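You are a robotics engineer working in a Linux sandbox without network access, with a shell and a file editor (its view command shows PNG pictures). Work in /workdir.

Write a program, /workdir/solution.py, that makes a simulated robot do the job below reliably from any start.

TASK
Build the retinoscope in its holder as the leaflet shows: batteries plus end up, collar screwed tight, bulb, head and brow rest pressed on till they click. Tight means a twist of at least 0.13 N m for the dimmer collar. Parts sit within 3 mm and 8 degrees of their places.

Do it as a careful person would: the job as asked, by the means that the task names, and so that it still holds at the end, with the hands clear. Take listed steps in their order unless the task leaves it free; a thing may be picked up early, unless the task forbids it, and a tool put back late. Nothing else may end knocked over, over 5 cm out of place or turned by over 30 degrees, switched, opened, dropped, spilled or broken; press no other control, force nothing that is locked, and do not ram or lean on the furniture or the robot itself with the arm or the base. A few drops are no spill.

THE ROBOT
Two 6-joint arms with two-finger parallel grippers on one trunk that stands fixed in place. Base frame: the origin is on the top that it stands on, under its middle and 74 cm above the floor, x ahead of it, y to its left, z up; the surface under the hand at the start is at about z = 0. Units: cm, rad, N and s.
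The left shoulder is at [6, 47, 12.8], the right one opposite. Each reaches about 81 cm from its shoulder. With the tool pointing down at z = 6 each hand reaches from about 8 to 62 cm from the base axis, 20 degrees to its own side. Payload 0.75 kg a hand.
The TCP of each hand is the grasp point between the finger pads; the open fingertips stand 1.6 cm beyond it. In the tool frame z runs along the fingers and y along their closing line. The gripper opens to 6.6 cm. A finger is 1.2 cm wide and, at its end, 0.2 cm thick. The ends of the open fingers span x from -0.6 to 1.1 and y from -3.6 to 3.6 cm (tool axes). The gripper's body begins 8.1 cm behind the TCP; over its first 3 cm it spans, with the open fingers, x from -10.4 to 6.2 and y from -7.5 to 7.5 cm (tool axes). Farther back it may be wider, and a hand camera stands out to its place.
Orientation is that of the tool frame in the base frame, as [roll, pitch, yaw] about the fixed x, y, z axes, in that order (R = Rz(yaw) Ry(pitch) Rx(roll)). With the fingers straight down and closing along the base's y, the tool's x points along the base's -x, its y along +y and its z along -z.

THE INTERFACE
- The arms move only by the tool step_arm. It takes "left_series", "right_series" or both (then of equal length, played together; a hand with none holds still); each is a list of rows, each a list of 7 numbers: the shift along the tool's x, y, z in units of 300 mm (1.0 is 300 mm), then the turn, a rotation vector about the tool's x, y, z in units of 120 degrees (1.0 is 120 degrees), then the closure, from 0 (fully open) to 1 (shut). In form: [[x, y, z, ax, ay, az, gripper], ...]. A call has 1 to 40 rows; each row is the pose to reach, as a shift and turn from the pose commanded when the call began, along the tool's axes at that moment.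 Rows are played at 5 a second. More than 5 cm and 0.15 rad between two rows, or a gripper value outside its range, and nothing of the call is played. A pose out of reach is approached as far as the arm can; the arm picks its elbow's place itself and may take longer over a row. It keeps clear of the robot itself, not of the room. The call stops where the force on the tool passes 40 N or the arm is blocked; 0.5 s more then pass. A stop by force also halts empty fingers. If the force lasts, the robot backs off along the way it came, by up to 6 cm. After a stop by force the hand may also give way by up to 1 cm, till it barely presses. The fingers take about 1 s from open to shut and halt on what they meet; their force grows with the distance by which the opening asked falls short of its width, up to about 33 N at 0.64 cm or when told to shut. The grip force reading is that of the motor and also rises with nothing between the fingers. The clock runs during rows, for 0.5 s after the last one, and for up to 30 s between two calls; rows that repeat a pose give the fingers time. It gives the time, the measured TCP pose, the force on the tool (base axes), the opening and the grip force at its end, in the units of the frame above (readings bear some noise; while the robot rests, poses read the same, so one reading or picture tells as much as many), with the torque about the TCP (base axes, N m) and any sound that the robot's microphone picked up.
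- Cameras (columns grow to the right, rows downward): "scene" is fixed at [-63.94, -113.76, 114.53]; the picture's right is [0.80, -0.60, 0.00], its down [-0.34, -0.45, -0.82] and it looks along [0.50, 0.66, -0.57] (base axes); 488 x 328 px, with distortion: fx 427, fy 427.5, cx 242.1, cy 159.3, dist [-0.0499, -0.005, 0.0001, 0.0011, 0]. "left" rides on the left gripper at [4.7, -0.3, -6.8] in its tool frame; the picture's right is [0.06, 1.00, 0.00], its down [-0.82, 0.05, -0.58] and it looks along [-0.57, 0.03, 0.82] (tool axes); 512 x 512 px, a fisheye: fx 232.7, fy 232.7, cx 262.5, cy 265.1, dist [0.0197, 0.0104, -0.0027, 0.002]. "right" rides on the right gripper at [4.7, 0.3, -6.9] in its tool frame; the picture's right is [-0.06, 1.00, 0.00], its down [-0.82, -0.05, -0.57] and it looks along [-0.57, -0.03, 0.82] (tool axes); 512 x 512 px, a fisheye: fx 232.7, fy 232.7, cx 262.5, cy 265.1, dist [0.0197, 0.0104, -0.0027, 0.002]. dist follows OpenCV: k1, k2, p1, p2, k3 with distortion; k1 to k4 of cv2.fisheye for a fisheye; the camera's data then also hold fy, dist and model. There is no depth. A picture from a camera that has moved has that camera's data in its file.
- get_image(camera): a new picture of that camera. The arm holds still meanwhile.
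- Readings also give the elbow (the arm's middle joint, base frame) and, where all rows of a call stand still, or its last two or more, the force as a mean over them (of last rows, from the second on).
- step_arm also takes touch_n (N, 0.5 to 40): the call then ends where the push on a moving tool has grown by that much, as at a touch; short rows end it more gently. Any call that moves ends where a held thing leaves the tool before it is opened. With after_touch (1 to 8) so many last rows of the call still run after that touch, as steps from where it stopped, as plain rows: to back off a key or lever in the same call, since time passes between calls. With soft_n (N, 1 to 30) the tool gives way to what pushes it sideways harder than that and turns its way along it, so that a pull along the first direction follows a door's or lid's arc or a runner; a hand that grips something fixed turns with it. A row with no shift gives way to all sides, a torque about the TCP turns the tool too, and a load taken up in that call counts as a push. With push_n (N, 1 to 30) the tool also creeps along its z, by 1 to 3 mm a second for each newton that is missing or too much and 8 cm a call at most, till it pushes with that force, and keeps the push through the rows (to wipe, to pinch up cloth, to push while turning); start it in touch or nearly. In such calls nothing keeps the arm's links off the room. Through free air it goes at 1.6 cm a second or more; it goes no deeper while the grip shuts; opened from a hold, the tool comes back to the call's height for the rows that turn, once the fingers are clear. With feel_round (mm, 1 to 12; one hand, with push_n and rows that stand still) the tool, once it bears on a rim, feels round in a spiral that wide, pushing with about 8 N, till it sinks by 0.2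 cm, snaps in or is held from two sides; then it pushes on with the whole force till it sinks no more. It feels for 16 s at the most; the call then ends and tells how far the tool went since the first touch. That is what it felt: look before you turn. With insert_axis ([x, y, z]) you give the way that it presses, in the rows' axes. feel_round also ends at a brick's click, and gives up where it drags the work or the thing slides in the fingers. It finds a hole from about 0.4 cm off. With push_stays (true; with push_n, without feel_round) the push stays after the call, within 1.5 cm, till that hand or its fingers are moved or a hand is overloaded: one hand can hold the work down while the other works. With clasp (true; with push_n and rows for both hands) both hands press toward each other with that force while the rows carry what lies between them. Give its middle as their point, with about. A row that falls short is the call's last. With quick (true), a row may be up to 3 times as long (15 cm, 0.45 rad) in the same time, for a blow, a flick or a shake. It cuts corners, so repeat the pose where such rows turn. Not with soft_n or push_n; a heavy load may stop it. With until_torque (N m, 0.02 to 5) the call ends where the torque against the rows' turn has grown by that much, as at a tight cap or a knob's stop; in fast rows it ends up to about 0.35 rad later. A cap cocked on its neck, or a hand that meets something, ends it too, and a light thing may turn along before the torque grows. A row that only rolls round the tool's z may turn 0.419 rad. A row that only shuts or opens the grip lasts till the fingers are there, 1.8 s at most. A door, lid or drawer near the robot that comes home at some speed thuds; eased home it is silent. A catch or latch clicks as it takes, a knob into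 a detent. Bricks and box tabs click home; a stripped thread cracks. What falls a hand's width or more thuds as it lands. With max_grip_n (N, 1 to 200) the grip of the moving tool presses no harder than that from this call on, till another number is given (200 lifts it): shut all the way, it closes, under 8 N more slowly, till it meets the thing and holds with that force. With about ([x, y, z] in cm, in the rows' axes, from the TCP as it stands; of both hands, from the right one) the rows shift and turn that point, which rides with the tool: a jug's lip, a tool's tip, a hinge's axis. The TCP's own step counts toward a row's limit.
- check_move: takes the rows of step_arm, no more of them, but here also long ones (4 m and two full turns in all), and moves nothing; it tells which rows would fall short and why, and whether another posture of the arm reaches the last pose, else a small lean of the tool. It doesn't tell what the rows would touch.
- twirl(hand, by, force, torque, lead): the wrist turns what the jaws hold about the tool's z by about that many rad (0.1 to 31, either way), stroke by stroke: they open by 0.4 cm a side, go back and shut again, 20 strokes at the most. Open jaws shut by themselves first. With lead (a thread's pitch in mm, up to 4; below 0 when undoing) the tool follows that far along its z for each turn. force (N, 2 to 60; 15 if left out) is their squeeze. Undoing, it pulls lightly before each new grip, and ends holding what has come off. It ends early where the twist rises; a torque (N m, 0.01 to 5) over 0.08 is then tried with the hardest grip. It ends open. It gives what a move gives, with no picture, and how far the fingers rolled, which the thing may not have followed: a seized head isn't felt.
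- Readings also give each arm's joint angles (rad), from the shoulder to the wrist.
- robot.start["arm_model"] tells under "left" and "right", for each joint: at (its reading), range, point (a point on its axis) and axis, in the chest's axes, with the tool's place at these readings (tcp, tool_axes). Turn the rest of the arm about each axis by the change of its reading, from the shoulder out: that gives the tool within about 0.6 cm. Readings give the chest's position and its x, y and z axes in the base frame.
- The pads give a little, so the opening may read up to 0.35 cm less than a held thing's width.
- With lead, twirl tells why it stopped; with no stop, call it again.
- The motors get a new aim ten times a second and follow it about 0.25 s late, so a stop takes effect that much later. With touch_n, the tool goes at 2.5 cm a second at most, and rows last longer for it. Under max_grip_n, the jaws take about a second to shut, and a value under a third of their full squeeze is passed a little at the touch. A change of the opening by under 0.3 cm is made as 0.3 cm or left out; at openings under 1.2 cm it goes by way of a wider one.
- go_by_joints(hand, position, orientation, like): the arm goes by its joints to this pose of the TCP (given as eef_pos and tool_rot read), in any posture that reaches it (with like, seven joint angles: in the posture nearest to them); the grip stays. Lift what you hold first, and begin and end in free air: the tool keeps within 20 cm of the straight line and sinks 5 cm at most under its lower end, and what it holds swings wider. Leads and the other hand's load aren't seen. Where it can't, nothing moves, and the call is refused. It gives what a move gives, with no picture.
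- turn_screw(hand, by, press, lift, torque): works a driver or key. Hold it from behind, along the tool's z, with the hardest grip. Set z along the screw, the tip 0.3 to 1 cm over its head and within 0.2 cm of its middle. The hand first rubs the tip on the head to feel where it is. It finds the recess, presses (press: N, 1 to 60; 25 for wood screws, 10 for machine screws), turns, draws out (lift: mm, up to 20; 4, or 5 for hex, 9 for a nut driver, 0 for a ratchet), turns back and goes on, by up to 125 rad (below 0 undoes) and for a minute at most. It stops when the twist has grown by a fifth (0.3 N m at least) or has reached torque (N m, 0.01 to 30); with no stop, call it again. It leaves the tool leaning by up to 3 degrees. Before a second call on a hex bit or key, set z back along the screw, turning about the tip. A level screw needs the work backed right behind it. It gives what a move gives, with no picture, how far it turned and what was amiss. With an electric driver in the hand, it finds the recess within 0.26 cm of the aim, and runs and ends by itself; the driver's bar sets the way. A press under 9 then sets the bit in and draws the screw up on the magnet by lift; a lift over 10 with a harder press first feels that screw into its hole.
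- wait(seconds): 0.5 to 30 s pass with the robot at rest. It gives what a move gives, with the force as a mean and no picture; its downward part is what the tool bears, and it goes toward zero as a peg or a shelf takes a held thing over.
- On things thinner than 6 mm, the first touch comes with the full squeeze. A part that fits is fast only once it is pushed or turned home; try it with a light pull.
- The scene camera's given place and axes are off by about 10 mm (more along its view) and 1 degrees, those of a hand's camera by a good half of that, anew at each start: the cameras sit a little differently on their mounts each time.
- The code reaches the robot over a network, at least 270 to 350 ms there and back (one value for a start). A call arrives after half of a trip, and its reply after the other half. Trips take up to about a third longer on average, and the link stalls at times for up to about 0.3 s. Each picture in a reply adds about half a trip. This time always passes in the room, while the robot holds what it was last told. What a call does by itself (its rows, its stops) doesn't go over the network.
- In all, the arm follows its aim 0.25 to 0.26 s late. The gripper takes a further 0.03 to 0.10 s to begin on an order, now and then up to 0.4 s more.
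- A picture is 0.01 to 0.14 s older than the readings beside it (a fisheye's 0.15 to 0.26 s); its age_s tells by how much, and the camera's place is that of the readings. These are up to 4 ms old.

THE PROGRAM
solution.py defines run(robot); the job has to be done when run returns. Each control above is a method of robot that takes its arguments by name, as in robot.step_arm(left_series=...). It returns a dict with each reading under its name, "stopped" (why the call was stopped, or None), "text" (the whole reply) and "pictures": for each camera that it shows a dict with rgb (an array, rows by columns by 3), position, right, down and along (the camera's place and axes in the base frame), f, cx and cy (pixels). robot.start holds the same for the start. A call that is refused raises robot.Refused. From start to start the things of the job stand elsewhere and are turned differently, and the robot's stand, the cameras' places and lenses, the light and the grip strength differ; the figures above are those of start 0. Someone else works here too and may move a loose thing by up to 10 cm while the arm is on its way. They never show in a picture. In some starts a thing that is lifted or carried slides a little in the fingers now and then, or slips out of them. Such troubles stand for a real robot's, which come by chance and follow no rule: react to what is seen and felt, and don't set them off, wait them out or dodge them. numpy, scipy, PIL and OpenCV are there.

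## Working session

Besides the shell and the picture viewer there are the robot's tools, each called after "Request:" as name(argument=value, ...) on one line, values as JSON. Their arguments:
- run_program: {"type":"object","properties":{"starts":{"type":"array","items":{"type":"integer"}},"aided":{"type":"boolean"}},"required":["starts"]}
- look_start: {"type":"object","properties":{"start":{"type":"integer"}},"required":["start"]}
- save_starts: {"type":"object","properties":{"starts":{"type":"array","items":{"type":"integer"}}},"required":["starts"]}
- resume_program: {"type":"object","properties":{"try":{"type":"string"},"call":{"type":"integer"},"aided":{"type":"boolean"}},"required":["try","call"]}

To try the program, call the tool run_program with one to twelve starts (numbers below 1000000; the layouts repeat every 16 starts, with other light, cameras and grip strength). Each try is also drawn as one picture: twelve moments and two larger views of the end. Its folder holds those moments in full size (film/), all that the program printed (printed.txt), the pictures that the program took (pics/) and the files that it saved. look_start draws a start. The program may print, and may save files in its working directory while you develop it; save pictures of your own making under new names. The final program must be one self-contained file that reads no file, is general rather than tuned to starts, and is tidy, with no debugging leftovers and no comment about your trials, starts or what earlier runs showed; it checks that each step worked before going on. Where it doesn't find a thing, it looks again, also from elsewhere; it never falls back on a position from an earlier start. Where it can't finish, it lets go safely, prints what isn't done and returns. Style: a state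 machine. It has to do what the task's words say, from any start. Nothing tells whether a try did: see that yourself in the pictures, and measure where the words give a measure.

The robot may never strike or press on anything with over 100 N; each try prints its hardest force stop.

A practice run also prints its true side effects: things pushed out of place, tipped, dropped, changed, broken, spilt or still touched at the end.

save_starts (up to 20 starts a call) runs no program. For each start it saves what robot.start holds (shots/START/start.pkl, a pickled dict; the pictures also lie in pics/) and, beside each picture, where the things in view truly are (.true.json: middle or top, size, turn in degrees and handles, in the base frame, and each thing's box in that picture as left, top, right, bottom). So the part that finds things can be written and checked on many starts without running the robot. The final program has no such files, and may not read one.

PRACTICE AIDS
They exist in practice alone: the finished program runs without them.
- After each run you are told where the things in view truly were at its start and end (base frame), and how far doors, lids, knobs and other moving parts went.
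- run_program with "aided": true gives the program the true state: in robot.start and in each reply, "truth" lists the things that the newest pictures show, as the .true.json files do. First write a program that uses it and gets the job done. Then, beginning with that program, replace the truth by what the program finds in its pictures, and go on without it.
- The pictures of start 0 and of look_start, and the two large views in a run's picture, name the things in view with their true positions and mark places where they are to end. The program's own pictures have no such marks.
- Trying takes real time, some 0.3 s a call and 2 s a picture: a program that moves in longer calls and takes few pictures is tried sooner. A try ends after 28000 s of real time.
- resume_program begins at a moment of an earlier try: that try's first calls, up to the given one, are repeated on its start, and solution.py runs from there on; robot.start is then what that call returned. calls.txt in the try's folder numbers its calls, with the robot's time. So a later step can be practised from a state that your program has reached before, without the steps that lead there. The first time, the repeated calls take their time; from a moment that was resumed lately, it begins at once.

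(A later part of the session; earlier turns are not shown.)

```bash
cd /workdir; cat src/c_sight.py src/d_hand.py
```

```text
# ---------------------------------------------------------------- sight

GAMMA = 2.2


def tones(rgb):
    logs = np.log(np.maximum(rgb, 0) + 12)
    return np.stack([np.log((rgb.mean(-1) + 12) / 162), logs[..., 0] - logs[..., 1], logs[..., 2] - logs[..., 1]], -1)


def match(tone, spans, slack):
    """From 0 to 1, how well tones lie within a paint's spans."""
    beyond = np.maximum(np.maximum(spans[..., 0] - tone, tone - spans[..., 1]), 0) / np.float32(slack)
    return np.exp(-0.5 * (beyond * beyond).sum(-1))


class View:
    """A picture of a hand's fisheye and the pose T of that camera."""

    def __init__(self, picture):
        self.picture = picture
        self.f = np.array([picture['f'], picture['fy']], float)
        self.c = np.array([picture['cx'], picture['cy']], float)
        self.k = np.array(picture['dist'], float)
        axes = Rotation.from_matrix(np.array([picture['right'], picture['down'], picture['along']]).T)
        self.read = pose(picture['position'], axes.as_matrix())
        self.T = self.read.copy()
        self.rgb = cv2.GaussianBlur(picture['rgb'].astype(np.float32) ** GAMMA, (0, 0), 0.7) ** (1 / GAMMA)
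        self.angles = np.linspace(0, 1.7, 1000)
        self.radii = self.bend(self.angles)
        self.blockers = []
        self.balance()

    def balance(self):
        """Scale the colours so that the table is a middle grey."""
        spots = np.mgrid[0:40:0.7, -38:38:0.7, 0:1].reshape(3, -1).T
        pixels = self.project(spots)
        colours = self.sample(self.rgb, pixels[self.inside(pixels)][None])[0]
        tone = tones(colours)
        plain = (tone[:, 0] > -0.9) & (abs(tone[:, 1] + 0.05) < 0.1) & (abs(tone[:, 2]) < 0.085)
        if plain.sum() > 30:
            self.rgb *= 150 / np.median(colours[plain], axis=0)

    def bend(self, a):
        b = a * a
        return a * (1 + b * (self.k[0] + b * (self.k[1] + b * (self.k[2] + b * self.k[3]))))

    def lens(self, X):
        r = np.hypot(X[..., 0], X[..., 1]) + 1e-9
        return self.c + self.f * X[..., :2] * (self.bend(np.minimum(np.arctan2(r, X[..., 2]), 1.7)) / r)[..., None]

    def project(self, points):
        return self.lens((points - self.T[:3, 3]) @ self.T[:3, :3])

    def rays(self, pixels):
        m = (pixels - self.c) / self.f
        r = np.linalg.norm(m, axis=-1) + 1e-9
        a = np.interp(r, self.radii, self.angles)
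        return np.concatenate([m * (np.sin(a) / r)[..., None], np.cos(a)[..., None]], -1) @ self.T[:3, :3].T

    @property
    def centre(self):
        return self.T[:3, 3]

    def faces(self, body):
        to = body.centre - self.centre
        return to @ self.T[:3, 2] > 0.4 * np.linalg.norm(to) - body.radius

    def inside(self, pixels, margin=6):
        size = np.array(self.rgb.shape[1::-1])
        return ((pixels > margin) & (pixels < size - 1 - margin)).all(-1) & \
            (np.linalg.norm(pixels - size / 2, axis=-1) < 0.5 * size[0] - margin)

    def sample(self, image, pixels):
        grid = pixels.astype(np.float32).reshape(-1, pixels.shape[-2], 2)
        return cv2.remap(image, grid, None, cv2.INTER_LINEAR, borderMode=cv2.BORDER_REPLICATE).reshape(
            pixels.shape[:-1] + image.shape[2:])

    def cast(self, rays, bodies):
        """Depth, paint and the index of the body that each ray meets first."""
        eye = self.T[:3, 3]
        depth = eye[2] / np.maximum(-rays[:, 2], 1e-6)
        spot = eye + rays * depth[:, None]
        paint = np.where((spot[:, 0] > -4) & (spot[:, 0] < 42) & (abs(spot[:, 1]) < 38), PAINT['table'], PAINT['room'])
        owner = np.full(len(rays), -1)
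        for i, body in enumerate(bodies):
            to = body.centre - eye
            near = np.flatnonzero((rays @ to) ** 2 > to @ to - body.radius ** 2)
            if len(near):
                local_eye, local = carry(inv(body.T), eye), rays[near] @ body.T[:3, :3]
                for solid in body.solids:
                    hit, t, colour = solid.cast(local_eye, local)
                    front = t < depth[near[hit]] + 0.5 * (owner[near[hit]] < 0) * t
                    hit = near[hit[front]]
                    depth[hit], paint[hit], owner[hit] = t[front], colour[front], i
        return depth, paint, owner


class Edges:
    """The edges of one body that a view should show, and where it does show them."""

    def __init__(self, view, body, scene):
        self.view, self.body = view, body
        eye = view.T[:3, 3]
        local_eye = carry(inv(body.T), eye)
        picks = [(s, s.outline(local_eye) & s.exact) for s in body.solids]
        points, tangents, lengths = (np.concatenate([getattr(s, name)[keep] for s, keep in picks])
                                     for name in ('points', 'tangents', 'lengths'))
        pixels = view.project(carry(body.T, points))
        along = (view.project(carry(body.T, points + 0.01 * tangents)) - pixels) * 100
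        normals = unit(along)[:, ::-1] * [1, -1]
        keep = view.inside(pixels)
        points, pixels, normals = points[keep], pixels[keep], normals[keep]
        weights = np.minimum(np.linalg.norm(along, axis=1) * lengths / 5, 1.5)[keep]
        rays = view.rays(pixels + np.array([0, -1.0, 1.0, -3.5, 3.5])[:, None, None] * normals)
        depth, paint, owner = (a.reshape(5, -1) for a in view.cast(rays.reshape(-1, 3), scene))
        distance = np.linalg.norm(carry(body.T, points) - eye, axis=1)
        keep = (depth[0] > distance - 0.08) | (owner[0] < 0)
        keep &= (paint[1] != paint[2]) & (owner[1:3] == scene.index(body)).any(0)
        if body.kind != 'finger':
            keep &= ((paint != PAINT['hand']) | (depth > distance + 0.5) & ~DARK[paint[1:3]].all(0)).all(0)
        self.points, self.pixels, self.normals = points[keep], pixels[keep], normals[keep]
        self.paints, self.weights = paint[1:3, keep], weights[keep]
        self.own = owner[1:3, keep] == scene.index(body)
        self.found = self.trust = None

    def profiles(self, reach):
        """Offsets along the normals, and how well each looks like the edge that is wanted."""
        offsets = np.arange(-reach - 3, reach + 3.1, 0.5)
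        line = self.pixels[:, None] + offsets[None, :, None] * self.normals[:, None]
        side = self.normals[:, None, ::-1] * [1.2, -1.2]
        colours = sum(self.view.sample(self.view.rgb, line + k * side) for k in (-1, 0, 1)) / 3
        light = (colours / 150) ** GAMMA
        slope = np.linalg.norm(light[:, 7:-5] - light[:, 5:-7], axis=-1)
        contrast = np.linalg.norm(colours[:, 7:-5] - colours[:, 5:-7], axis=-1)
        tone, look = tones(colours), 1.0
        for paints, own, part in zip(self.paints, self.own, (tone[:, 1:-11], tone[:, 11:-1])):
            floor = np.where(own, 0.05, 0.3)[:, None]
            look = look * (floor + (1 - floor) * match(part, SPANS[paints][:, None], (0.3, 0.08, 0.09)))
        return offsets[6:-6], slope, look * contrast / (contrast + 12)

    def search(self, reach, slide=False):
        """Pick the best edge on each normal; with slide, first shift them all together."""
        if not len(self.points):
            self.found, self.trust = self.pixels, self.weights
            return
        offsets, slope, strength = self.profiles(reach)
        expected, spread = np.zeros(len(slope)), reach / 2
        if slide:
            shifts = np.mgrid[-reach:reach + 1, -reach:reach + 1].reshape(2, -1).T
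            shifts = shifts[np.linalg.norm(shifts, axis=1) <= reach]
            index = np.round((shifts @ self.normals.T + reach) * 2).astype(int)
            total = strength[np.arange(len(slope)), index] @ self.weights
            total *= 1 - 0.15 * (np.linalg.norm(shifts, axis=1) / reach) ** 2
            expected, spread = self.normals @ shifts[total.argmax()], max(2.0, reach / 4)
        peaks = (slope[:, 1:-1] >= slope[:, :-2]) & (slope[:, 1:-1] > slope[:, 2:])
        merit = peaks * strength[:, 1:-1] * np.exp(-0.5 * ((offsets[1:-1] - expected[:, None]) / spread) ** 2)
        rows, best = np.arange(len(slope)), merit.argmax(1) + 1
        a, b, c = slope[rows, best - 1], slope[rows, best], slope[rows, best + 1]
        offset = offsets[best] + 0.25 * np.clip((c - a) / np.maximum(2 * b - a - c, 1e-6), -1, 1)
        self.found = self.pixels + offset[:, None] * self.normals
        self.trust = strength[rows, best] * (merit.max(1) > 0)

    def misses(self):
        return ((self.view.project(carry(self.body.T, self.points)) - self.found) * self.normals).sum(1)

    def linearise(self):
        """The points, their misses in pixels, and how these grow with a shift of the points."""
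        world = carry(self.body.T, self.points)
        pixels = self.view.project(world + 1e-3 * np.eye(4, 3)[:, None])
        misses = ((pixels - self.found) * self.normals).sum(-1)
        return world, misses[3], (misses[:3] - misses[3]).T * 1e3

    def agreement(self):
        """The amount of edge that was found in place, and the amount that was looked for."""
        return (self.weights * self.trust * np.exp(-0.5 * (self.misses() / 0.9) ** 2)).sum(), self.weights.sum()


class Belief:
    """Unknowns that a fit may change, how uncertain they are, and how they move bodies and views."""

    def __init__(self, doubt):
        self.doubt, self.firmness = doubt, np.linalg.inv(doubt)
        self.moved, self.links = np.zeros(len(doubt)), {}

    def link(self, things, point, basis):
        """The unknowns shift these things and turn them about point, as basis tells."""
        self.links.update({thing: (np.array(point, float), basis) for thing in things})
        return self

    def step(self, d):
        for thing, (point, basis) in self.links.items():
            motion = basis @ d
            thing.T = shifted(turned(thing.T, turn(motion[3:]), point), motion[:3])
            point += motion[:3]
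        self.moved += d


def loose(things, shift, tilt, point=None):
    """The belief that these things may be off as one, by about so many cm and degrees."""
    spread = np.r_[np.broadcast_to(shift, 3), np.radians(np.broadcast_to(tilt, 3))]
    return Belief(np.diag(spread ** 2)).link(things, things[0].centre if point is None else point, np.eye(6))


def fit(views, bodies, scene, beliefs, reaches=(8, 4, 2)):
    """Change the beliefs till the bodies' edges lie on those in the views."""
    ends = np.cumsum([len(b.moved) for b in beliefs])
    slots = [slice(end - len(b.moved), end) for end, b in zip(ends, beliefs)]
    pairs = []
    for view in views:
        for body in bodies + view.blockers:
            links = [(s, sign, *b.links[thing]) for s, b in zip(slots, beliefs) for thing, sign in ((body, 1), (view, -1))
                     if thing in b.links and not (body in b.links and view in b.links and b.links[body][1] is b.links[view][1])]
            if links and view.faces(body):
                pairs.append((view, body, links))
    for reach in reaches:
        groups = [(Edges(view, body, scene + view.blockers), links) for view, body, links in pairs]
        groups = [(g, links) for g, links in groups if len(g.points) > 2]
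        for g, _ in groups:
            g.search(reach, slide=reach > 4)
        for tolerance in (reach, reach / 2, max(reach / 4, 0.7), max(reach / 5, 0.5)):
            H, pull = np.zeros((ends[-1], ends[-1])), np.zeros(ends[-1])
            for s, b in zip(slots, beliefs):
                H[s, s], pull[s] = b.firmness, b.firmness @ b.moved
            for g, links in groups:
                world, miss, slope = g.linearise()
                w = g.weights * g.trust / (1 + (miss / tolerance) ** 2) / (1 + tolerance ** 2 / 4)
                terms = [(s, sign * np.c_[slope, cross(world - point, slope)] @ basis) for s, sign, point, basis in links]
                for s, J in terms:
                    pull[s] += J.T @ (w * miss)
                    for s2, J2 in terms:
                        H[s, s2] += J.T @ (w[:, None] * J2)
            doubt = np.linalg.inv(H)
            for s, b in zip(slots, beliefs):
                b.step(-doubt[s] @ pull)
                b.doubt = doubt[s, s]
    return [g for g, _ in groups]


def promise(view, body, scene, reach=3):
    """How much of the body's outline the view shows near its place, less a share of what it does not show."""
    edges = Edges(view, body, scene + view.blockers)
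    if not len(edges.points):
        return 0.0
    offsets, _, strength = edges.profiles(reach)
    return ((strength * np.exp(-0.5 * (offsets / reach) ** 2)).max(1) - 0.2) @ edges.weights


def support(groups):
    """The amount of edge that a fit found in place, and its share of what was looked for."""
    found, wanted = np.sum([g.agreement() for g in groups] + [(0, 1e-6)], axis=0)
    return found, found / wanted


def fingers_at(T, width):
    return [Body('finger', T @ pose([0, side * width / 2, 0]), solids) for side, solids in FINGERS.items()]


def find_mount(pictures, widths, nominal):
    """Where a hand's camera truly sits in its tool frame, from the outlines of the fingertips."""
    aloft, views, tries = pose([500, 0, 100]), [View(p) for p in pictures], []
    for x, y, z in np.vstack([np.zeros(3), block((-0.7, 0.7), (-0.3, 0.3), (-0.8, 0.8))]):
        for view, width in zip(views, widths):
            view.T, view.blockers = aloft @ shifted(nominal, [x, y, z]), fingers_at(aloft, width)
        groups = fit(views, [], [], [loose(views, 0.7, 0.45)], (24, 12, 6, 4, 3, 2))
        tries.append((support(groups)[0], inv(aloft) @ views[0].T))
    return max(tries, key=lambda t: t[0])[1]


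# ---------------------------------------------------------------- arms

UPPER, FORE, HAND, OPEN = np.array([6.0, 0, 30]), 30.0, 19.97, 6.6
CROOK = np.arctan2(UPPER[0], UPPER[2])
GIVE = np.array([13, 6.3, 5.3, 27, 11, 0]) * 1e-3       # rad that a joint trails for each N m
DRAG = np.array([[0.07, 0.9, 0.85, 0.06, 0.17, 0],      # N m of friction, turning forward and back
                 [0.07, 1.8, 1.1, 0.06, 0.17, 0]])
FLAWS = np.r_[[0.03] * 6, 0.3, 0.25, 0.15, [0.005] * 3, [0.1] * 3, [0.004] * 3, 0.002, 0.005, 0.015, 0.015]


def dearth(value, least, ample):
    """A cost that is 0 where value is ample, 1 where it is the least allowed, and endless below that."""
    return np.where(value < least, np.inf, np.maximum((ample - value) / (ample - least), 0) ** 2)


def nudged(T, motion):
    return pose(T[:3, 3] + motion[:3], turn(motion[3:]) @ T[:3, :3])


class Hand:
    """One arm: its kinematics, the learnt errors of its readings, and what it holds."""

    def __init__(self, robot, name):
        self.robot, self.name = robot, name
        model = robot.start['arm_model'][name]
        joints = [0, 1, 3, 4, 5, 6]
        self.shoulder = np.array(model['point'][1]) + robot.start['chest position']
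        self.signs = np.ones(6) if name == 'right' else np.array([-1, 1, 1, -1, 1, -1.0])
        self.limits = np.array(model['range'])[joints]
        self.flaws, self.doubt = np.zeros(len(FLAWS)), np.diag(FLAWS ** 2)
        self.closure, self.load, self.hold, self.clicked = 0.0, None, None, False
        self.note(robot.start)
        self.nominal = inv(self.reading) @ View(robot.start['pictures'][name]).read
        self.mount = self.nominal

    def note(self, reply):
        """Take in the readings of a reply."""
        def value(key):
            return np.array(reply[f'{self.name}_{key}'], float)
        self.reading = pose(value('eef_pos'), Rotation.from_euler('xyz', value('tool_rot')).as_matrix())
        self.q = value('joint angles')[[0, 1, 3, 4, 5, 6]] * self.signs
        self.width, self.torque = float(value('gripper_width')), value('ft_torque')
        self.force = value('mean force' if f'{self.name}_mean force' in reply else 'contact_force')
        self.update()

    def update(self):
        self.T = self.true(self.reading, self.q)
        if self.load:
            self.load.T = self.T @ self.hold

    def chain(self, q):
        """The joints' axes, a point on each, and the tool's pose."""
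        A = turn(EZ * q[0])
        B, C = A @ turn(EY * q[1]), A @ turn(EY * (q[1] + q[2]))
        D = C @ turn(EZ * q[3])
        E = D @ turn(EY * q[4])
        elbow = self.shoulder + B @ UPPER
        wrist = elbow + FORE * C[:, 2]
        return (np.array([EZ, A[:, 1], A[:, 1], C[:, 2], D[:, 1], E[:, 2]]),
                np.array([self.shoulder, self.shoulder, elbow, wrist, wrist, wrist]),
                pose(wrist + HAND * E[:, 2], E @ turn(EZ * q[5])))

    def jacobian(self, q):
        axes, points, T = self.chain(q)
        return np.c_[cross(axes, T[:3, 3] - points), axes].T

    def solve(self, T):
        """The joint angles for poses as read, with the wrist bent forward; out of reach the elbow is straight."""
        w = T[..., :3, 3] - HAND * T[..., :3, 2] - self.shoulder
        upper, span = np.linalg.norm(UPPER), np.linalg.norm(w, axis=-1)
        bend = np.arccos(np.clip((span ** 2 - upper ** 2 - FORE ** 2) / (2 * upper * FORE), -1, 1))
        rise = np.arccos(w[..., 2] / span) - np.arctan2(FORE * np.sin(bend), upper + FORE * np.cos(bend))
        waist = np.arctan2(w[..., 1], w[..., 0])
        x, y, z = np.moveaxis(T[..., :3, :3], -2, 0)
        c, s = np.cos(waist)[..., None], np.sin(waist)[..., None]
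        x, y = c * x + s * y, c * y - s * x
        c, s = np.cos(rise + bend)[..., None], np.sin(rise + bend)[..., None]
        x, z = c * x - s * z, c * z + s * x
        return np.stack([waist, rise - CROOK, bend + CROOK, np.arctan2(y[..., 2], x[..., 2]),
                         np.arccos(np.clip(z[..., 2], -1, 1)), np.arctan2(z[..., 1], -z[..., 0])], -1)

    def strain(self, T):
        """How awkward poses are: near the end of the reach, a straight wrist or a joint's stop."""
        q = self.solve(T) - self.flaws[:6]
        room = np.minimum(q - self.limits[:, 0], self.limits[:, 1] - q).min(-1)
        return dearth(q[..., 2] - CROOK, 0.3, 0.65) + dearth(q[..., 4], 0.3, 0.65) + dearth(room, 0.12, 0.4) \
            + dearth(-abs(q[..., 3]), -2.3, -1.5)

    def flaw_basis(self, q):
        """How each kind of error in the arm shifts and turns the tool."""
        axes, points, T = self.chain(q)
        p, R, none = T[:3, 3], T[:3, :3], np.zeros((3, 3))
        J = np.c_[cross(axes, p - points), axes].T
        centres = np.array([(points[1] + points[2]) / 2, (points[2] + points[3]) / 2, points[3] + R @ [-1, 0, 6]])
        sag = [0.08 * cross(-EZ, axes[j]) @ (centres[min(j, 3) - 1:] - points[j]).sum(0) for j in (1, 2, 3, 4)]
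        return np.block([[J[:3], R, none, np.eye(3), cross(np.eye(3), p - self.shoulder).T, J[:3, 1:5] * sag],
                         [J[3:], none, R, none, np.eye(3), J[3:, 1:5] * sag]])

    def true(self, reading, q):
        return nudged(reading, self.flaw_basis(q) @ self.flaws)

    def joints(self, T):
        """The joint angles that truly bring the tool to T."""
        q = self.solve(T)
        for _ in range(3):
            q = self.solve(nudged(T, -self.flaw_basis(q) @ self.flaws))
        return q

    def lag(self):
        """How far each joint's aim is ahead of it, from the motors' torques."""
        axes, points, _ = self.chain(self.q)
        torques = np.r_[cross(axes[:3], points[3] - points[:3]) @ self.force / 100, axes[3:] @ self.torque]
        return -GIVE * torques

    def rows(self, path, ahead=True):
        """Rows that lead the joints along a path, each aim ahead of its joint by what friction takes."""
        start = self.solve(self.reading)
        lag, trail, rows = self.lag(), start.copy(), []
        aim = nudged(self.reading, self.jacobian(start) @ lag)
        for q in path:
            if ahead:
                lag = np.where(q > trail + 0.0015, np.maximum(lag, GIVE * DRAG[0]), lag)
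                lag = np.where(q < trail - 0.0015, np.minimum(lag, -GIVE * DRAG[1]), lag)
                trail = np.clip(trail, q - 0.0015, q + 0.0015)
            D = inv(aim) @ nudged(self.chain(q)[2], self.jacobian(q) @ lag)
            rows.append(np.r_[D[:3, 3] / 30, turn_vector(D[:3, :3]) / np.radians(120), self.closure].tolist())
        return rows

    def call(self, rows, **options):
        reply = self.robot.step_arm(**{self.name + '_series': rows}, **options)
        self.note(reply)
        self.clicked |= any(sound in str(reply.get('heard')) for sound in ('snap', 'click'))
        return reply

    def follow(self, path, rest=2, ahead=True, **options):
        """Go along a path of joint angles, and rest for some rows."""
        path = list(path) + [path[-1]] * rest
        while True:
            reply, path = self.call(self.rows(path[:40], ahead), **options), path[40:]
            if reply['stopped'] or not path:
                return reply

    def line(self, T, step=2.0):
        """The joint angles along a straight move."""
        length, twist = gap(self.T, T)
        count = int(max(length / step, twist / (2.5 * step))) + 1
        return [self.joints(blend(self.T, T, (k + 1) / count)) for k in range(count)]

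    def sweep(self, q0, q1, step=2.8):
        """The joint angles along a move by the joints, easing in and out."""
        poses = [self.chain(q0 + (q1 - q0) * s)[2] for s in np.linspace(0, 1, 9)]
        rate = max(max(d / step, a / (2.2 * step)) for d, a in map(gap, poses, poses[1:])) * 8
        count = int(max(rate, abs(q1 - q0).max() / 0.15)) + 1
        shares = np.cumsum([0.5] + [1] * (count - 1) + [0.5]) / count
        return [q0 + (q1 - q0) * s for s in shares]

    def move(self, T, step=2.0, **options):
        return self.follow(self.line(T, step), **options)

    def glide(self, T, step=0.25, **options):
        """Go on the way the hand was going, so that friction stays as it is and the move comes out exact."""
        return self.move(T, step, ahead=False, **options)

    def approach(self, T, back, point, within=0.07):
        """Come to T against the direction back, till that point of the tool is on the line of approach."""
        for start in (1.9, 1.5, 1.5, 1.5):
            self.move(shifted(T, (start + 0.7) * back), 0.9, rest=0)
            for share in (start, 0.9, 0.4, 0):
                self.glide(shifted(T, share * back), 0.3, rest=1)
            if np.linalg.norm(cross(carry(self.T, point) - carry(T, point), back)) < within:
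                break
            within += 0.015

    def bear(self, T, point, force, rows=3):
        """Aim for T, and so much farther as makes that point of the tool push down harder by force."""
        J, q = self.jacobian(self.q), self.solve(self.reading)
        torques = J.T @ np.r_[-EZ, cross(self.T[:3, :3] @ point, -EZ)] * force / 100
        change = GIVE * torques + self.joints(T) - self.joints(self.T)
        return self.follow([q + change * (k + 1) / rows for k in range(rows)], ahead=False)

    def relax(self):
        """Bring the aim back to where the tool is, so that it presses on nothing."""
        q, lag = self.solve(self.reading), self.lag()
        self.follow([q - lag * share for share in (0.25, 0.5, 0.75, 1)], ahead=False)

    def nudge(self, **options):
        """Stand still, but for what the options make the tool do straight down."""
        return self.call([[0] * 6 + [self.closure]] * 3, insert_axis=(-self.T[2, :3]).tolist(), **options)

    def roll(self, by, step, **options):
        shares = np.minimum(np.arange(1, abs(by) / step + 3) * step / abs(by), 1)
        return self.call([[0] * 5 + [by * share / np.radians(120), self.closure] for share in shares], **options)

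    def grip(self, width, force=200, rest=1):
        if width < OPEN or self.width < OPEN - 0.2:
            self.closure = float(np.clip(1 - width / OPEN, 0, 1))
            self.call([[0] * 6 + [self.closure]] * (1 + rest), max_grip_n=force)

    def picture(self):
        return self.robot.get_image(camera=self.name)['pictures'][self.name]

    def view(self, picture):
        view = View(picture)
        self.reading = view.read @ inv(self.nominal)
        self.update()
        view.T, view.blockers = self.T @ self.mount, fingers_at(self.T, self.width)
        view.hand, view.tool, view.basis = self, self.T, self.flaw_basis(self.q)
        return view
```

```bash
cd /workdir; cat src/e_plan.py src/f_cell.py
```

```text
# ---------------------------------------------------------------- planning

# Where pads may bear on a part: from and to along its axis, and its width across y and x (one for a round place).
GRIPS = {'handle': [(5.0, 10.8, (3.2,))], 'battery': [(2.0, 4.8, (2.6,))], 'sleeve': [(0.0, 3.0, (2.8,))],
         'collar': [(1.5, 3.0, (1.7,)), (0.0, 1.2, (3.84,))], 'bulb': [(1.0, 2.4, (1.16,))],
         'head': [(3.0, 6.8, (2.45, 3.0))], 'brow rest': [(0.7, 1.7, (1.4, 4.4))]}
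# How a part may be put down to be taken anew, as turns about its x and y, and the risk that it then falls or rolls.
STANCES = {'handle': [(0, 0, 0), (0, 90, 0.5)], 'battery': [(0, 0, 0), (90, 0, 1.5)], 'sleeve': [(0, 0, 0), (90, 0, 1.5)],
           'collar': [(0, 0, 0), (120, 0, 2)], 'bulb': [(90, 0, 0)], 'brow rest': [(90, 0, 0), (-90, 0, 0), (0, 0, 4)],
           'head': [(92, 0, 0), (-90, 0, 0), (0, 90, 0), (0, -90, 0), (0, 0, 3)]}
STAGES = [(28, -3), (29, -14), (30, 8), (27, -25), (8, -4), (29, 18), (16, -32), (10, 18)]
HOVER, REGRASP, STUCK = 6.0, 2.5, 60.0

FINGER_SKIN = np.vstack([FINGERS[1][0].skin(0.55), FINGERS[1][1].skin(1.3)])
BULK_SKIN = np.vstack([s.skin(spacing) for s, spacing in zip(PALM + [LENS_BLOCK], (1.7, 2.4, 1.7, 1.3))])
TIP_SKIN = FINGER_SKIN[FINGER_SKIN[:, 2] > -0.5]
BULK_CORNERS = np.vstack([s.corners for s in PALM + [LENS_BLOCK]])


def finger_points(widths, points=FINGER_SKIN):
    right = points + np.asarray(widths, float)[:, None, None] * EY / 2
    return np.concatenate([right, right * [1, -1, 1]], 1)


def raised(poses, height):
    poses = poses.copy()
    poses[..., 2, 3] += height
    return poses


def room_for(points, bodies, within=3.0):
    """For each set of points, how far it stays from the table and the bodies."""
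    flat = points.reshape(-1, 3)
    return np.min([flat[:, 2]] + [b.distance(flat, within) for b in bodies], axis=0).reshape(points.shape[:-1]).min(-1)


def above_table(tools, widths):
    tips = spread(tools, finger_points(widths, FINGER_TIP[:4]))
    return (tips[..., 2].min(-1) > 0.05) & (spread(tools, BULK_CORNERS)[..., 2].min(-1) > 0.6)


def arm_points(hand, q):
    """Points along the middle of the upper arm and the forearm."""
    _, (shoulder, _, elbow, wrist, _, _), _ = hand.chain(q)
    s = np.linspace(0, 1, 9)[:, None]
    return np.vstack([shoulder + s * (elbow - shoulder), elbow + s * (wrist - elbow)])


def resting(kind, R, x, y, floor=0.0):
    """The part turned by R, with its middle over x, y, standing on floor."""
    body = Body(kind)
    middle = R @ body.middle
    return pose([x - middle[0], y - middle[1], floor - (body.corners @ R[2]).min()], R)


def grasps(kind, T):
    """Tool poses in the part's frame that pinch it from above as it is at T, with their widths and costs."""
    upright = abs(T[2, 2]) > 0.9 and kind != 'brow rest'
    level = heading_of(T[2]) if abs(T[2, 2]) < 0.998 else 0.0
    poses, spans, costs = [np.zeros((0, 4, 4))], [], []
    for low, high, widths in GRIPS[kind]:
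        heights = np.r_[np.linspace(high - 0.2, max(low + 0.3, high - 2.1), 4), [low + 0.8] * (high - low > 5)]
        depths = (0.3, 0.75, 1.1) if upright else (0.3, 0.7, 1.0, 1.15, 1.28, 1.4)
        height, depth = (a.reshape(-1, 1) for a in np.meshgrid(heights, depths))
        line = np.arange(low, high, 0.05)[:, None] * EZ
        for k, heading in enumerate(level + np.arange(0, 360, 15) if len(widths) == 1 else (0, 90, 180, 270)):
            for lean in range(-180, 180, 10 if upright else 5):
                R = tool_axes(heading, lean)
                if abs(T[2, :3] @ R[:, 1]) < (0.15 if len(widths) == 1 else 0.4) and T[2, :3] @ R[:, 2] < -0.62:
                    places = height * EZ - 0.33 * R[:, 0] - depth * R[:, 2]
                    x, _, z = np.moveaxis((line - places[:, None]) @ R, -1, 0)
                    contact = 0.05 * ((z < 1.55) & (z > -1.0) & (abs(x - 0.33) < 0.48 + 0.25 * (1.6 - z))).sum(1)
                    poses.append(np.array([pose(p, R) for p in places]))
                    spans += [widths[k % len(widths)]] * len(places)
                    costs += list(1.5 * dearth(contact, 0.5, 1.9) + 0.2 * depth[:, 0])
    keep = np.isfinite(costs)
    return np.concatenate(poses)[keep], np.array(spans)[keep], np.array(costs)[keep]


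class Leg:
    """One carry of a part by one hand: the grasps and goals that there are, and the best of them."""

    def __init__(self, hand, part, start, choices, goals, entry, others, tight):
        self.hand, self.part, self.start, self.goals, self.others = hand, part, start, goals, others
        self.final, self.held = entry > 0, hand.load is part and start is part.T
        self.play, self.least = (0.6, -0.08) if tight else (1.3, 0.05)
        poses, widths, costs = choices
        if not self.held:
            picks = start @ poses
            costs = costs + hand.strain(picks) + hand.strain(raised(picks, 4)) / 2 + 1.5 * (1 + picks[:, 2, 2])
            keep = np.isfinite(costs + hand.strain(picks @ pose([0, 0, -HOVER]))) & above_table(picks, widths)
            poses, widths, costs = poses[keep], widths[keep], costs[keep]
        self.poses, self.widths = poses, widths
        places = goals @ poses[:, None]
        self.costs = costs[:, None] + hand.strain(places) + hand.strain(raised(places, entry + 2.5)) / 2
        self.costs += 4 * (1 + places[..., 2, 2]) + 0.6 * self.final * dearth(-places[..., 2, 0], -1.1, 0.3)
        self.costs[(abs(places[..., 2, 1]) > 0.2) | (places[..., 2, 2] > -0.3)] = np.inf
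        self.cost = self.costs.min(initial=np.inf)

    def ends(self, grasps, goals):
        return np.concatenate([self.start @ self.poses[grasps], self.goals[goals] @ self.poses[grasps]])

    def tip_cost(self, grasps, goals):
        """What it costs that the fingertips come close to the part's own steps or to other things."""
        widths, tools = self.widths[grasps], self.ends(grasps, goals)
        own = spread(self.poses[grasps], finger_points(widths + 0.5, TIP_SKIN))
        own = Body(self.part.kind, pose()).distance(own.reshape(-1, 3), 0.3).reshape(len(grasps), -1).min(1)
        points = np.concatenate([finger_points(widths + play, TIP_SKIN) for play in (0, self.play)], 1)
        room = room_for(spread(tools, np.tile(points, (2, 1, 1))), self.others, 0.3).reshape(2, -1)
        return dearth(own, 0.1, 0.24) + dearth(room[0], self.least, 0.3), dearth(room[1], self.least, 0.3)

    def hand_cost(self, grasps, goals):
        """What it costs that the rest of the hand and the arm come close to things, at the two ends and near them."""
        costs = []
        for tool, backs in zip(self.ends(grasps, goals), ((1.5, 3.5, HOVER), ())):
            fingers, arm = finger_points(self.widths[grasps] + self.play)[0], arm_points(self.hand, self.hand.solve(tool))
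            way = np.array([raised(tool, 1.5), raised(tool, 4)] + [tool @ pose([0, 0, -back]) for back in backs])
            own = np.linalg.norm(carry(tool, PALM[2].corners)[:, None] - arm[9:], axis=-1).min()
            costs.append(dearth(room_for(carry(tool, fingers[fingers[:, 2] < -0.5]), self.others, 0.6), self.least + 0.1, 0.6)
                         + dearth(room_for(carry(tool, BULK_SKIN), self.others, 1.6), 0.6, 1.6)
                         + dearth(room_for(spread(way, np.vstack([fingers, BULK_SKIN])), self.others, 0.6).min(), self.least, 0.6)
                         + dearth(min(own, room_for(arm[3:], self.others, 7)), 4, 6))
        return costs

    def choose(self, bound):
        """Try the cheapest grasps against the things around, till the best one is known or costs more than bound."""
        picked, placed = np.zeros(len(self.costs), int), np.zeros(self.costs.shape, int)
        for _ in range(120):
            if not self.cost < bound:
                break
            goals = self.costs.argmin(1)
            best = self.costs[np.arange(len(goals)), goals]
            order = np.argsort(best)[:(best < bound).sum()]
            level = placed[order, goals[order]]
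            if level[0] == 2:
                self.grasp, self.width, self.goal = self.poses[order[0]], self.widths[order[0]], self.goals[goals[order[0]]]
                return self.cost
            batch, test = (order[:1], self.hand_cost) if level[0] else (order[level == 0][:250], self.tip_cost)
            at_start, at_goal = test(batch, goals[batch])
            at_start = np.where(self.held, 0, at_start)
            self.costs[batch] += np.where(picked[batch] <= level[0], at_start, 0)[:, None]
            self.costs[batch, goals[batch]] += at_goal
            picked[batch], placed[batch, goals[batch]] = np.maximum(picked[batch], level[0] + 1), level[0] + 1
            if level[0] and not np.isfinite(at_start):
                self.costs[(abs(self.poses - self.poses[batch]).max((1, 2)) < 0.5)
                           & (abs(self.poses - self.poses[batch])[:, :3, :3].max((1, 2)) < 0.01)] = np.inf
            elif not level[0]:
                self.costs[batch[np.isinf(at_goal)]] = np.inf
                self.costs[batch] += np.where(placed[batch] == 0, at_goal[:, None], 0)
                placed[batch] = np.maximum(placed[batch], 1)
            self.cost = self.costs.min()
        return np.inf


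def cheapest(legs, bound=STUCK):
    best = None
    for leg in sorted(legs, key=lambda leg: leg.cost):
        if leg.choose(bound) < bound:
            best, bound = leg, leg.cost
    return best


def stagings(part, others):
    """Sets of poses in which the part could be put down on the bare table, with the risk of that."""
    spots = [(x, y) for x, y in STAGES if
             min(b.distance(np.array([[x, y, 0.5]]), 9)[0] for b in others) > part.radius + 1.5][:3]
    for (rx, ry, risk), (x, y) in itertools.product(STANCES[part.kind], spots):
        R = about(EX, rx) @ about(EY, ry)
        for yaw in range(0, 360, 30 if rx or ry or part.kind in FOLDS else 360):
            yield twins(part.kind, resting(part.kind, about(EZ, yaw) @ R, x, y)), risk


def plan(hands, part, goals, entry, others, tight=False):
    """The next leg on the part's way to one of the goals: straight there, or to the table for a better grasp."""
    takers = [h for h in hands if h.load is part]
    if takers:
        choices = inv(takers[0].hold)[None], np.array([takers[0].width + 0.15]), np.zeros(1)
    else:
        takers, choices = hands, grasps(part.kind, part.T)
    best = cheapest([Leg(h, part, part.T, choices, goals, entry, others, tight) for h in takers])
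    bound = best.cost if best else np.inf
    if bound < REGRASP + 1.5:
        return best
    options, known = [], {}
    for stage, risk in stagings(part, others):
        firsts = [Leg(h, part, part.T, choices, stage, 0, others, tight) for h in takers]
        if np.isfinite(min(leg.cost for leg in firsts)):
            attitude = tuple(stage[0][2, :3].round(2))
            if attitude not in known:
                known[attitude] = grasps(part.kind, stage[0])
            seconds = [Leg(h, part, stage[0], known[attitude], goals, entry, others, False) for h in hands]
            stuck = STUCK + angle(stage[0][:3, 2], EZ)
            least = risk + min(leg.cost for leg in firsts) / 2 + min(stuck, *(leg.cost for leg in seconds))
            options.append((least, len(options), risk, firsts, seconds, stuck))
    tried = 0
    for least, _, risk, firsts, seconds, stuck in sorted(options):
        if least + REGRASP > bound or bound < STUCK and tried > 5 or tried > 20:
            break
        first = cheapest(firsts)
        if first:
            second, tried = cheapest(seconds), tried + 1
            total = REGRASP + risk + first.cost / 2 + (second.cost if second else stuck)
            if total < bound:
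                best, bound, first.then = first, total, second
    return best or (None if tight else plan(hands, part, goals, entry, others, True))


# ---------------------------------------------------------------- the workplace

PARKS = {'left': pose([26, 30, 24], tool_axes(-45)), 'right': pose([27, -36, 24], tool_axes(30))}
COARSE_FINGER = np.vstack([s.skin(1.2) for s in FINGERS[1]])
SIGHTLINE = unit([-0.27, 0, 1])
OVERVIEWS = {'left': [(22, 8, -50, 15, 28), (18, 4, -115, 20, 30), (24, -4, -80, 25, 32)],
             'right': [(24, -8, 60, 15, 30), (14, -4, 100, 15, 31), (8, -18, 140, 5, 29), (14, -22, 20, 5, 29), (12, -22, -60, -5, 28)]}
CONSPICUOUS = ('sleeve', 'battery', 'head', 'collar', 'handle', 'bulb', 'brow rest')
DRIFT = np.diag(np.r_[[0] * 9, [0.0015] * 3, [0.04] * 3, [0] * 7] ** 2)


class Trouble(Exception):
    """A step did not work."""


def share_of(body, views):
    """The share of the body's edges that these views showed in place."""
    return support([g for view in views for g in view.edges if g.body is body])[1]


class Cell:
    """The two hands, the things that are known to be around, and moves that keep clear of them."""

    def __init__(self, robot):
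        self.robot = robot
        self.hands = [Hand(robot, 'left'), Hand(robot, 'right')]
        self.fixtures = [Body('mast', pose()), Body('leaflet', pose())]
        self.board = self.holder = None
        self.loose, self.stack = [], []
        self.unseen = 12.0      # the height up to which there may be things that are not known
        self.rng = np.random.default_rng(0)

    @property
    def marks(self):
        return [b for b in (self.board, self.holder) if b]

    @property
    def scene(self):
        return self.fixtures + self.marks + self.loose + self.stack

    def without(self, part):
        return [b for b in self.scene if b is not part]

    def other(self, hand):
        return self.hands[hand is self.hands[0]]

    def rooms(self, hand, path, alone=False):
        """How far the hand, its load and its arm stay from everything else along a path."""
        tools = np.array([hand.true(hand.chain(q)[2], q) for q in path])
        points = [finger_points([hand.width], COARSE_FINGER)[0], BULK_SKIN]
        points += [carry(hand.hold, hand.load.corners[::3])] if hand.load else []
        arms, others = np.array([arm_points(hand, q) for q in path]), self.without(hand.load)
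        far = self.other(hand)
        far = np.vstack([arm_points(far, far.q), carry(far.T, np.vstack([BULK_CORNERS, np.zeros(3)]))])
        near = np.concatenate([arms, spread(tools, np.vstack([BULK_CORNERS, np.zeros(3)]))], 1)
        apart = np.linalg.norm(near[:, :, None] - far, axis=-1).min((1, 2)) - 6 + 99 * alone
        own = np.linalg.norm(spread(tools, PALM[2].corners)[:, :, None] - arms[:, None, 9:], axis=-1).min((1, 2))
        points = spread(tools, np.vstack(points))
        return tools, np.min([room_for(points, others), points[..., 2].min(1) - self.unseen, apart, 3 * (own - 3.3),
                              room_for(arms[:, 3:], others, 7) - 3.5], axis=0)

    def route(self, hand, q):
        """A path of joint angles to q that keeps clear of things."""
        lifts = sorted(((a, b) for a in (0, 0.12, 0.3, 0.55) for b in (0, 0.12, 0.3, 0.55)), key=sum)
        raise_arm = np.array([0, -1, 0, 0, 0.6, 0])
        detours = [[end + lift * raise_arm for end, lift in ((hand.q, a), (q, b)) if lift] for a, b in lifts]
        for _ in range(40):
            middle = (hand.q + q) / 2 + 0.4 * raise_arm + self.rng.normal(0, [0.35, 0.15, 0.25, 0.4, 0.3, 0.7])
            detours.append([hand.q + 0.15 * raise_arm, middle, q + 0.15 * raise_arm])
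        best = (-np.inf, None)
        for vias in detours:
            vias = [np.clip(v, np.maximum(hand.limits[:, 0] + 0.1, [-9, -9, 0.5, -9, 0.3, -9]), hand.limits[:, 1] - 0.1)
                    for v in vias]
            stops = [hand.q] + vias + [q]
            path = [p for a, b in zip(stops, stops[1:]) for p in hand.sweep(a, b)]
            tools, rooms = self.rooms(hand, [hand.q] + path)
            wanted = np.min([rooms[k] - 0.3 + 0.25 * np.linalg.norm(tools[:, :3, 3] - tools[k, :3, 3], axis=1)
                             for k in (0, -1)] + [np.full(len(rooms), 2.5)], axis=0)
            if (rooms >= wanted).all():
                return path
            best = max(best, (np.where(rooms < wanted, rooms, 9).min(), path), key=lambda b: b[0])
        if best[0] < 1.0:
            raise Trouble(f'no free way for the {hand.name} hand')
        return best[1]

    def travel(self, hand, T):
        far = self.other(hand)
        if gap(far.T, PARKS[far.name])[0] > 3 and gap(T, PARKS[hand.name])[0] > 3:
            self.travel(far, PARKS[far.name])
        if hand.follow(self.route(hand, hand.joints(T)))['stopped'] or gap(hand.T, T)[0] > 1.5:
            raise Trouble(f'the {hand.name} hand did not get to its place')

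    def shoot(self, hand):
        view = hand.view(hand.picture())
        far = self.other(hand)
        view.blockers += [Body('palm', far.T, PALM + [LENS_BLOCK])] + [Body('palm', f.T, f.solids) for f in fingers_at(far.T, far.width)]
        return view

    def look(self, hand, bodies=(), beliefs=(), view=None):
        """Take a picture, and correct the arm's errors, its load's place and the beliefs about the bodies by it."""
        view, load = view or self.shoot(hand), [hand.load] * bool(hand.load)
        beliefs = list(beliefs) + [self.find_load(view) for _ in load]
        arm = Belief(hand.doubt + DRIFT).link([view] + view.blockers[:2] + load, hand.T[:3, 3], view.basis)
        slid = loose([self.board], (0.04, 0.04, 1e-3), (0.01, 0.01, 0.2))
        view.edges = fit([view], load + list(bodies) + self.marks, self.scene, [arm, slid] + beliefs)
        held = hand.load.T if load else None
        hand.flaws, hand.doubt = hand.flaws + arm.moved, arm.doubt
        hand.update()
        if load:
            hand.hold = inv(hand.T) @ held
            hand.update()
        return view

    def find_load(self, view):
        """Put the held part where the view shows it, should it have slid or turned between the pads."""
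        hand = view.hand
        part, R, pads = hand.load, hand.T[:3, :3], carry(hand.T, [0.33, 0, 0.8])
        before, scene = part.T, self.scene

        def pinched(shift, tilt):
            spread = np.diag(np.r_[shift, 0.03, shift, np.radians([0.4, tilt, 0.5])] ** 2)
            return Belief(spread).link([part], pads, np.kron(np.eye(2), R))

        def settled(T, shift, tilt):
            part.T = T
            found, share = support(fit([view], [part], scene, [pinched(shift, tilt)], (6, 3, 2)))
            return found * share, share, part.T

        first = settled(before, 0.15, 3)
        if first[1] < 0.42:
            along = part.axis * np.sign(-part.axis[2])
            slides = [d * way for way in (along, -EZ) for d in (0.3, 0.6, 0.9, 1.3, 1.7, 2.2)] + [0 * EZ, -0.35 * along, -0.7 * along]
            tries = []
            for T in [turned(shifted(before, d), about(R[:, 1], a), pads) for d in slides for a in (0, -7, 7, -15, 15, -25, 25, -38, 38)]:
                part.T = T
                tries.append((promise(view, part, scene, 5), T))
            best = max((settled(T, 0.25, 5) for _, T in sorted(tries, key=lambda t: -t[0])[:4]), key=lambda t: t[0])
            if best[0] > 1.3 * first[0]:
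                part.T = best[2]
                return pinched(0.3, 5)
        part.T = before
        return pinched(0.12, 2.5)

    def gaze(self, hand, point, heading, lean, distance):
        """The tool's pose from which the camera sees the point, clear of the fingers."""
        R = tool_axes(heading, lean)
        return pose(point - R @ (distance * SIGHTLINE + hand.mount[:3, 3]), R)

    def free(self, hand, T, room=2.2):
        return np.isfinite(hand.strain(T)) and self.rooms(hand, [hand.joints(T)], alone=True)[1][0] > room

    def survey(self, stray):
        """Look over the table with both hands, from places that stray so far from the usual ones."""
        self.unseen, views = 12.0, []
        for hand in self.hands:
            pictures, widths = [], []
            for overview in OVERVIEWS[hand.name]:
                x, y, heading, lean, distance = overview + self.rng.normal(size=5) * stray * [5, 6, 20, 6, 0]
                places = (self.gaze(hand, np.array([x, y, 0]), heading, lean, distance + more) for more in range(0, 16, 3))
                T = next((T for T in places if self.free(hand, T)), None)
                if T is not None:
                    self.travel(hand, T)
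                    hand.grip(OPEN)
                    views.append(self.look(hand) if self.holder else self.shoot(hand))
                    pictures, widths = pictures + [views[-1].picture], widths + [hand.width]
            if hand.mount is hand.nominal:
                hand.grip(3.0)
                hand.mount = find_mount(pictures + [hand.picture()], widths + [hand.width], hand.nominal)
                hand.grip(OPEN)
        if not self.holder or min(share_of(mark, views) for mark in self.marks) < 0.2:
            self.find_marks(views)
        self.unseen = 6.0
        return views

    def find_marks(self, views):
        for view in views:
            view.T = view.tool @ view.hand.mount
        evidence = [Evidence(view, self.fixtures) for view in views]
        marks = [Body(kind, next(Search(kind, evidence, []).rough()), SHAPES[kind][:count]) for kind, count in (('board', 1), ('holder', 2))]
        arms = [Belief(hand.doubt) for hand in self.hands]
        for view in views:
            arms[self.hands.index(view.hand)].link([view] + view.blockers[:2], view.tool[:3, 3], view.basis)

        def level(mark):
            return loose([mark], (1.5, 1.5, 1e-3), (0.01, 0.01, 8))

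        fit(views, marks, self.fixtures + marks, arms + [level(b) for b in marks], (32, 24, 16, 10, 6, 4))
        for k, mark in enumerate(marks):
            tries = [Body(mark.kind, mark.T @ pose(R=about(EZ, yaw))) for yaw in range(0, 360 if k == 0 else 180, 90)]
            marks[k] = max(tries, key=lambda b: np.prod(support(fit(views, [b], self.fixtures + [b], [level(b)], (5, 3)))))
        shakes = [loose([view] + view.blockers[:2], 0.04, 0.1, view.tool[:3, 3]) for view in views]
        groups = fit(views, marks, self.fixtures + marks, arms + shakes + [level(b) for b in marks], (5, 3, 2))
        if min(support([g for g in groups if g.body is mark])[1] for mark in marks) < 0.2:
            raise Trouble('the board and the holder are not both seen')
        if label_side(marks[1], views) < 0:
            marks[1].T = marks[1].T @ pose(R=about(EZ, 180))
        for hand, arm in zip(self.hands, arms):
            hand.flaws, hand.doubt = hand.flaws + arm.moved, arm.doubt
            hand.update()
        for part in self.stack:
            part.T = marks[1].T @ inv(self.holder.T) @ part.T
        self.board, self.holder = marks

    def find_parts(self, views, kinds):
        """Find these loose parts; a doubtful one waits till the plain ones no longer confuse the search."""
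        self.loose, kinds = [], sorted(kinds, key=CONSPICUOUS.index)
        evidence = [Evidence(view, self.scene) for view in views]
        for least in (0.33, 0.22, 0.12):
            for kind in list(kinds):
                part = Search(kind, evidence, self.scene).best()
                if part.share > least and part.fill > 0.05:
                    kinds.remove(kind)
                    self.loose.append(part)
                    for e in evidence:
                        e.add(part)

    def viewpoints(self, part):
        """A hand and two of its poses that show the part well from different sides."""
        options, points, others = [], carry(part.T, part.corners[::5]), self.without(part)
        for hand in self.hands:
            places = []
            for heading in range(0, 360, 24):
                for lean in (25, 10, -5):
                    for distance in (17, 21, 26):
                        T = self.gaze(hand, part.centre, heading, lean, distance + 0.3 * part.radius)
                        if self.free(hand, T):
                            way = points + np.linspace(0.05, 0.6, 12)[:, None, None] * (carry(T, hand.mount[:3, 3]) - points)
                            hidden = (room_for(np.swapaxes(way, 0, 1), others, 0.5) < 0).mean()
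                            places.append((hand.strain(T) + 4 * hidden + (25 - lean) / 30 + (distance - 17) / 8, heading, T))
                            break
            parked = gap(hand.T, PARKS[hand.name])[0] < 3
            for (cost, heading, A), (more, other, B) in itertools.combinations(places, 2):
                apart = min(abs(wrap(heading - other)), 130)
                options.append((cost + more + 0.3 * parked + 4 * (1 - apart / 130) ** 2, hand, [A, B]))
        if not options:
            raise Trouble(f'the {part.kind} cannot be looked at')
        _, hand, places = min(options, key=lambda option: option[0])
        return hand, sorted(places, key=lambda T: abs(hand.joints(T) - hand.q).max())

    def look_round(self, part):
        """Two close views of the part's place."""
        hand, places = self.viewpoints(part)
        views = []
        for T in places:
            self.travel(hand, T)
            hand.grip(OPEN)
            views.append(self.look(hand))
        return views

    def inspect(self, part):
        """Find the part anew from close by; it may have been moved."""
        views, others = self.look_round(part), self.without(part)
        found = Search(part.kind, [Evidence(view, others) for view in views], others).best(part.centre)
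        if found.share < 0.19 or found.fill < 0.1:
            return None
        if found.kind == 'brow rest':
            find_tab(found, views, others)
        part.T, part.share, part.fill = found.T, found.share, found.fill
        return views

    def missing(self, views, parts):
        """Those of the parts that the views should show well and do not."""
        gone = []
        for part in parts:
            twin = Body(part.kind, part.T)
            groups = fit(views, [twin], self.without(part) + [twin], [loose([twin], 0.25, 3)], (6, 3))
            found, share = support(groups)
            part.seen = (found, share)
            if share < 0.12 and sum(g.weights.sum() for g in groups) > 30:
                gone.append(part)
        return gone
```

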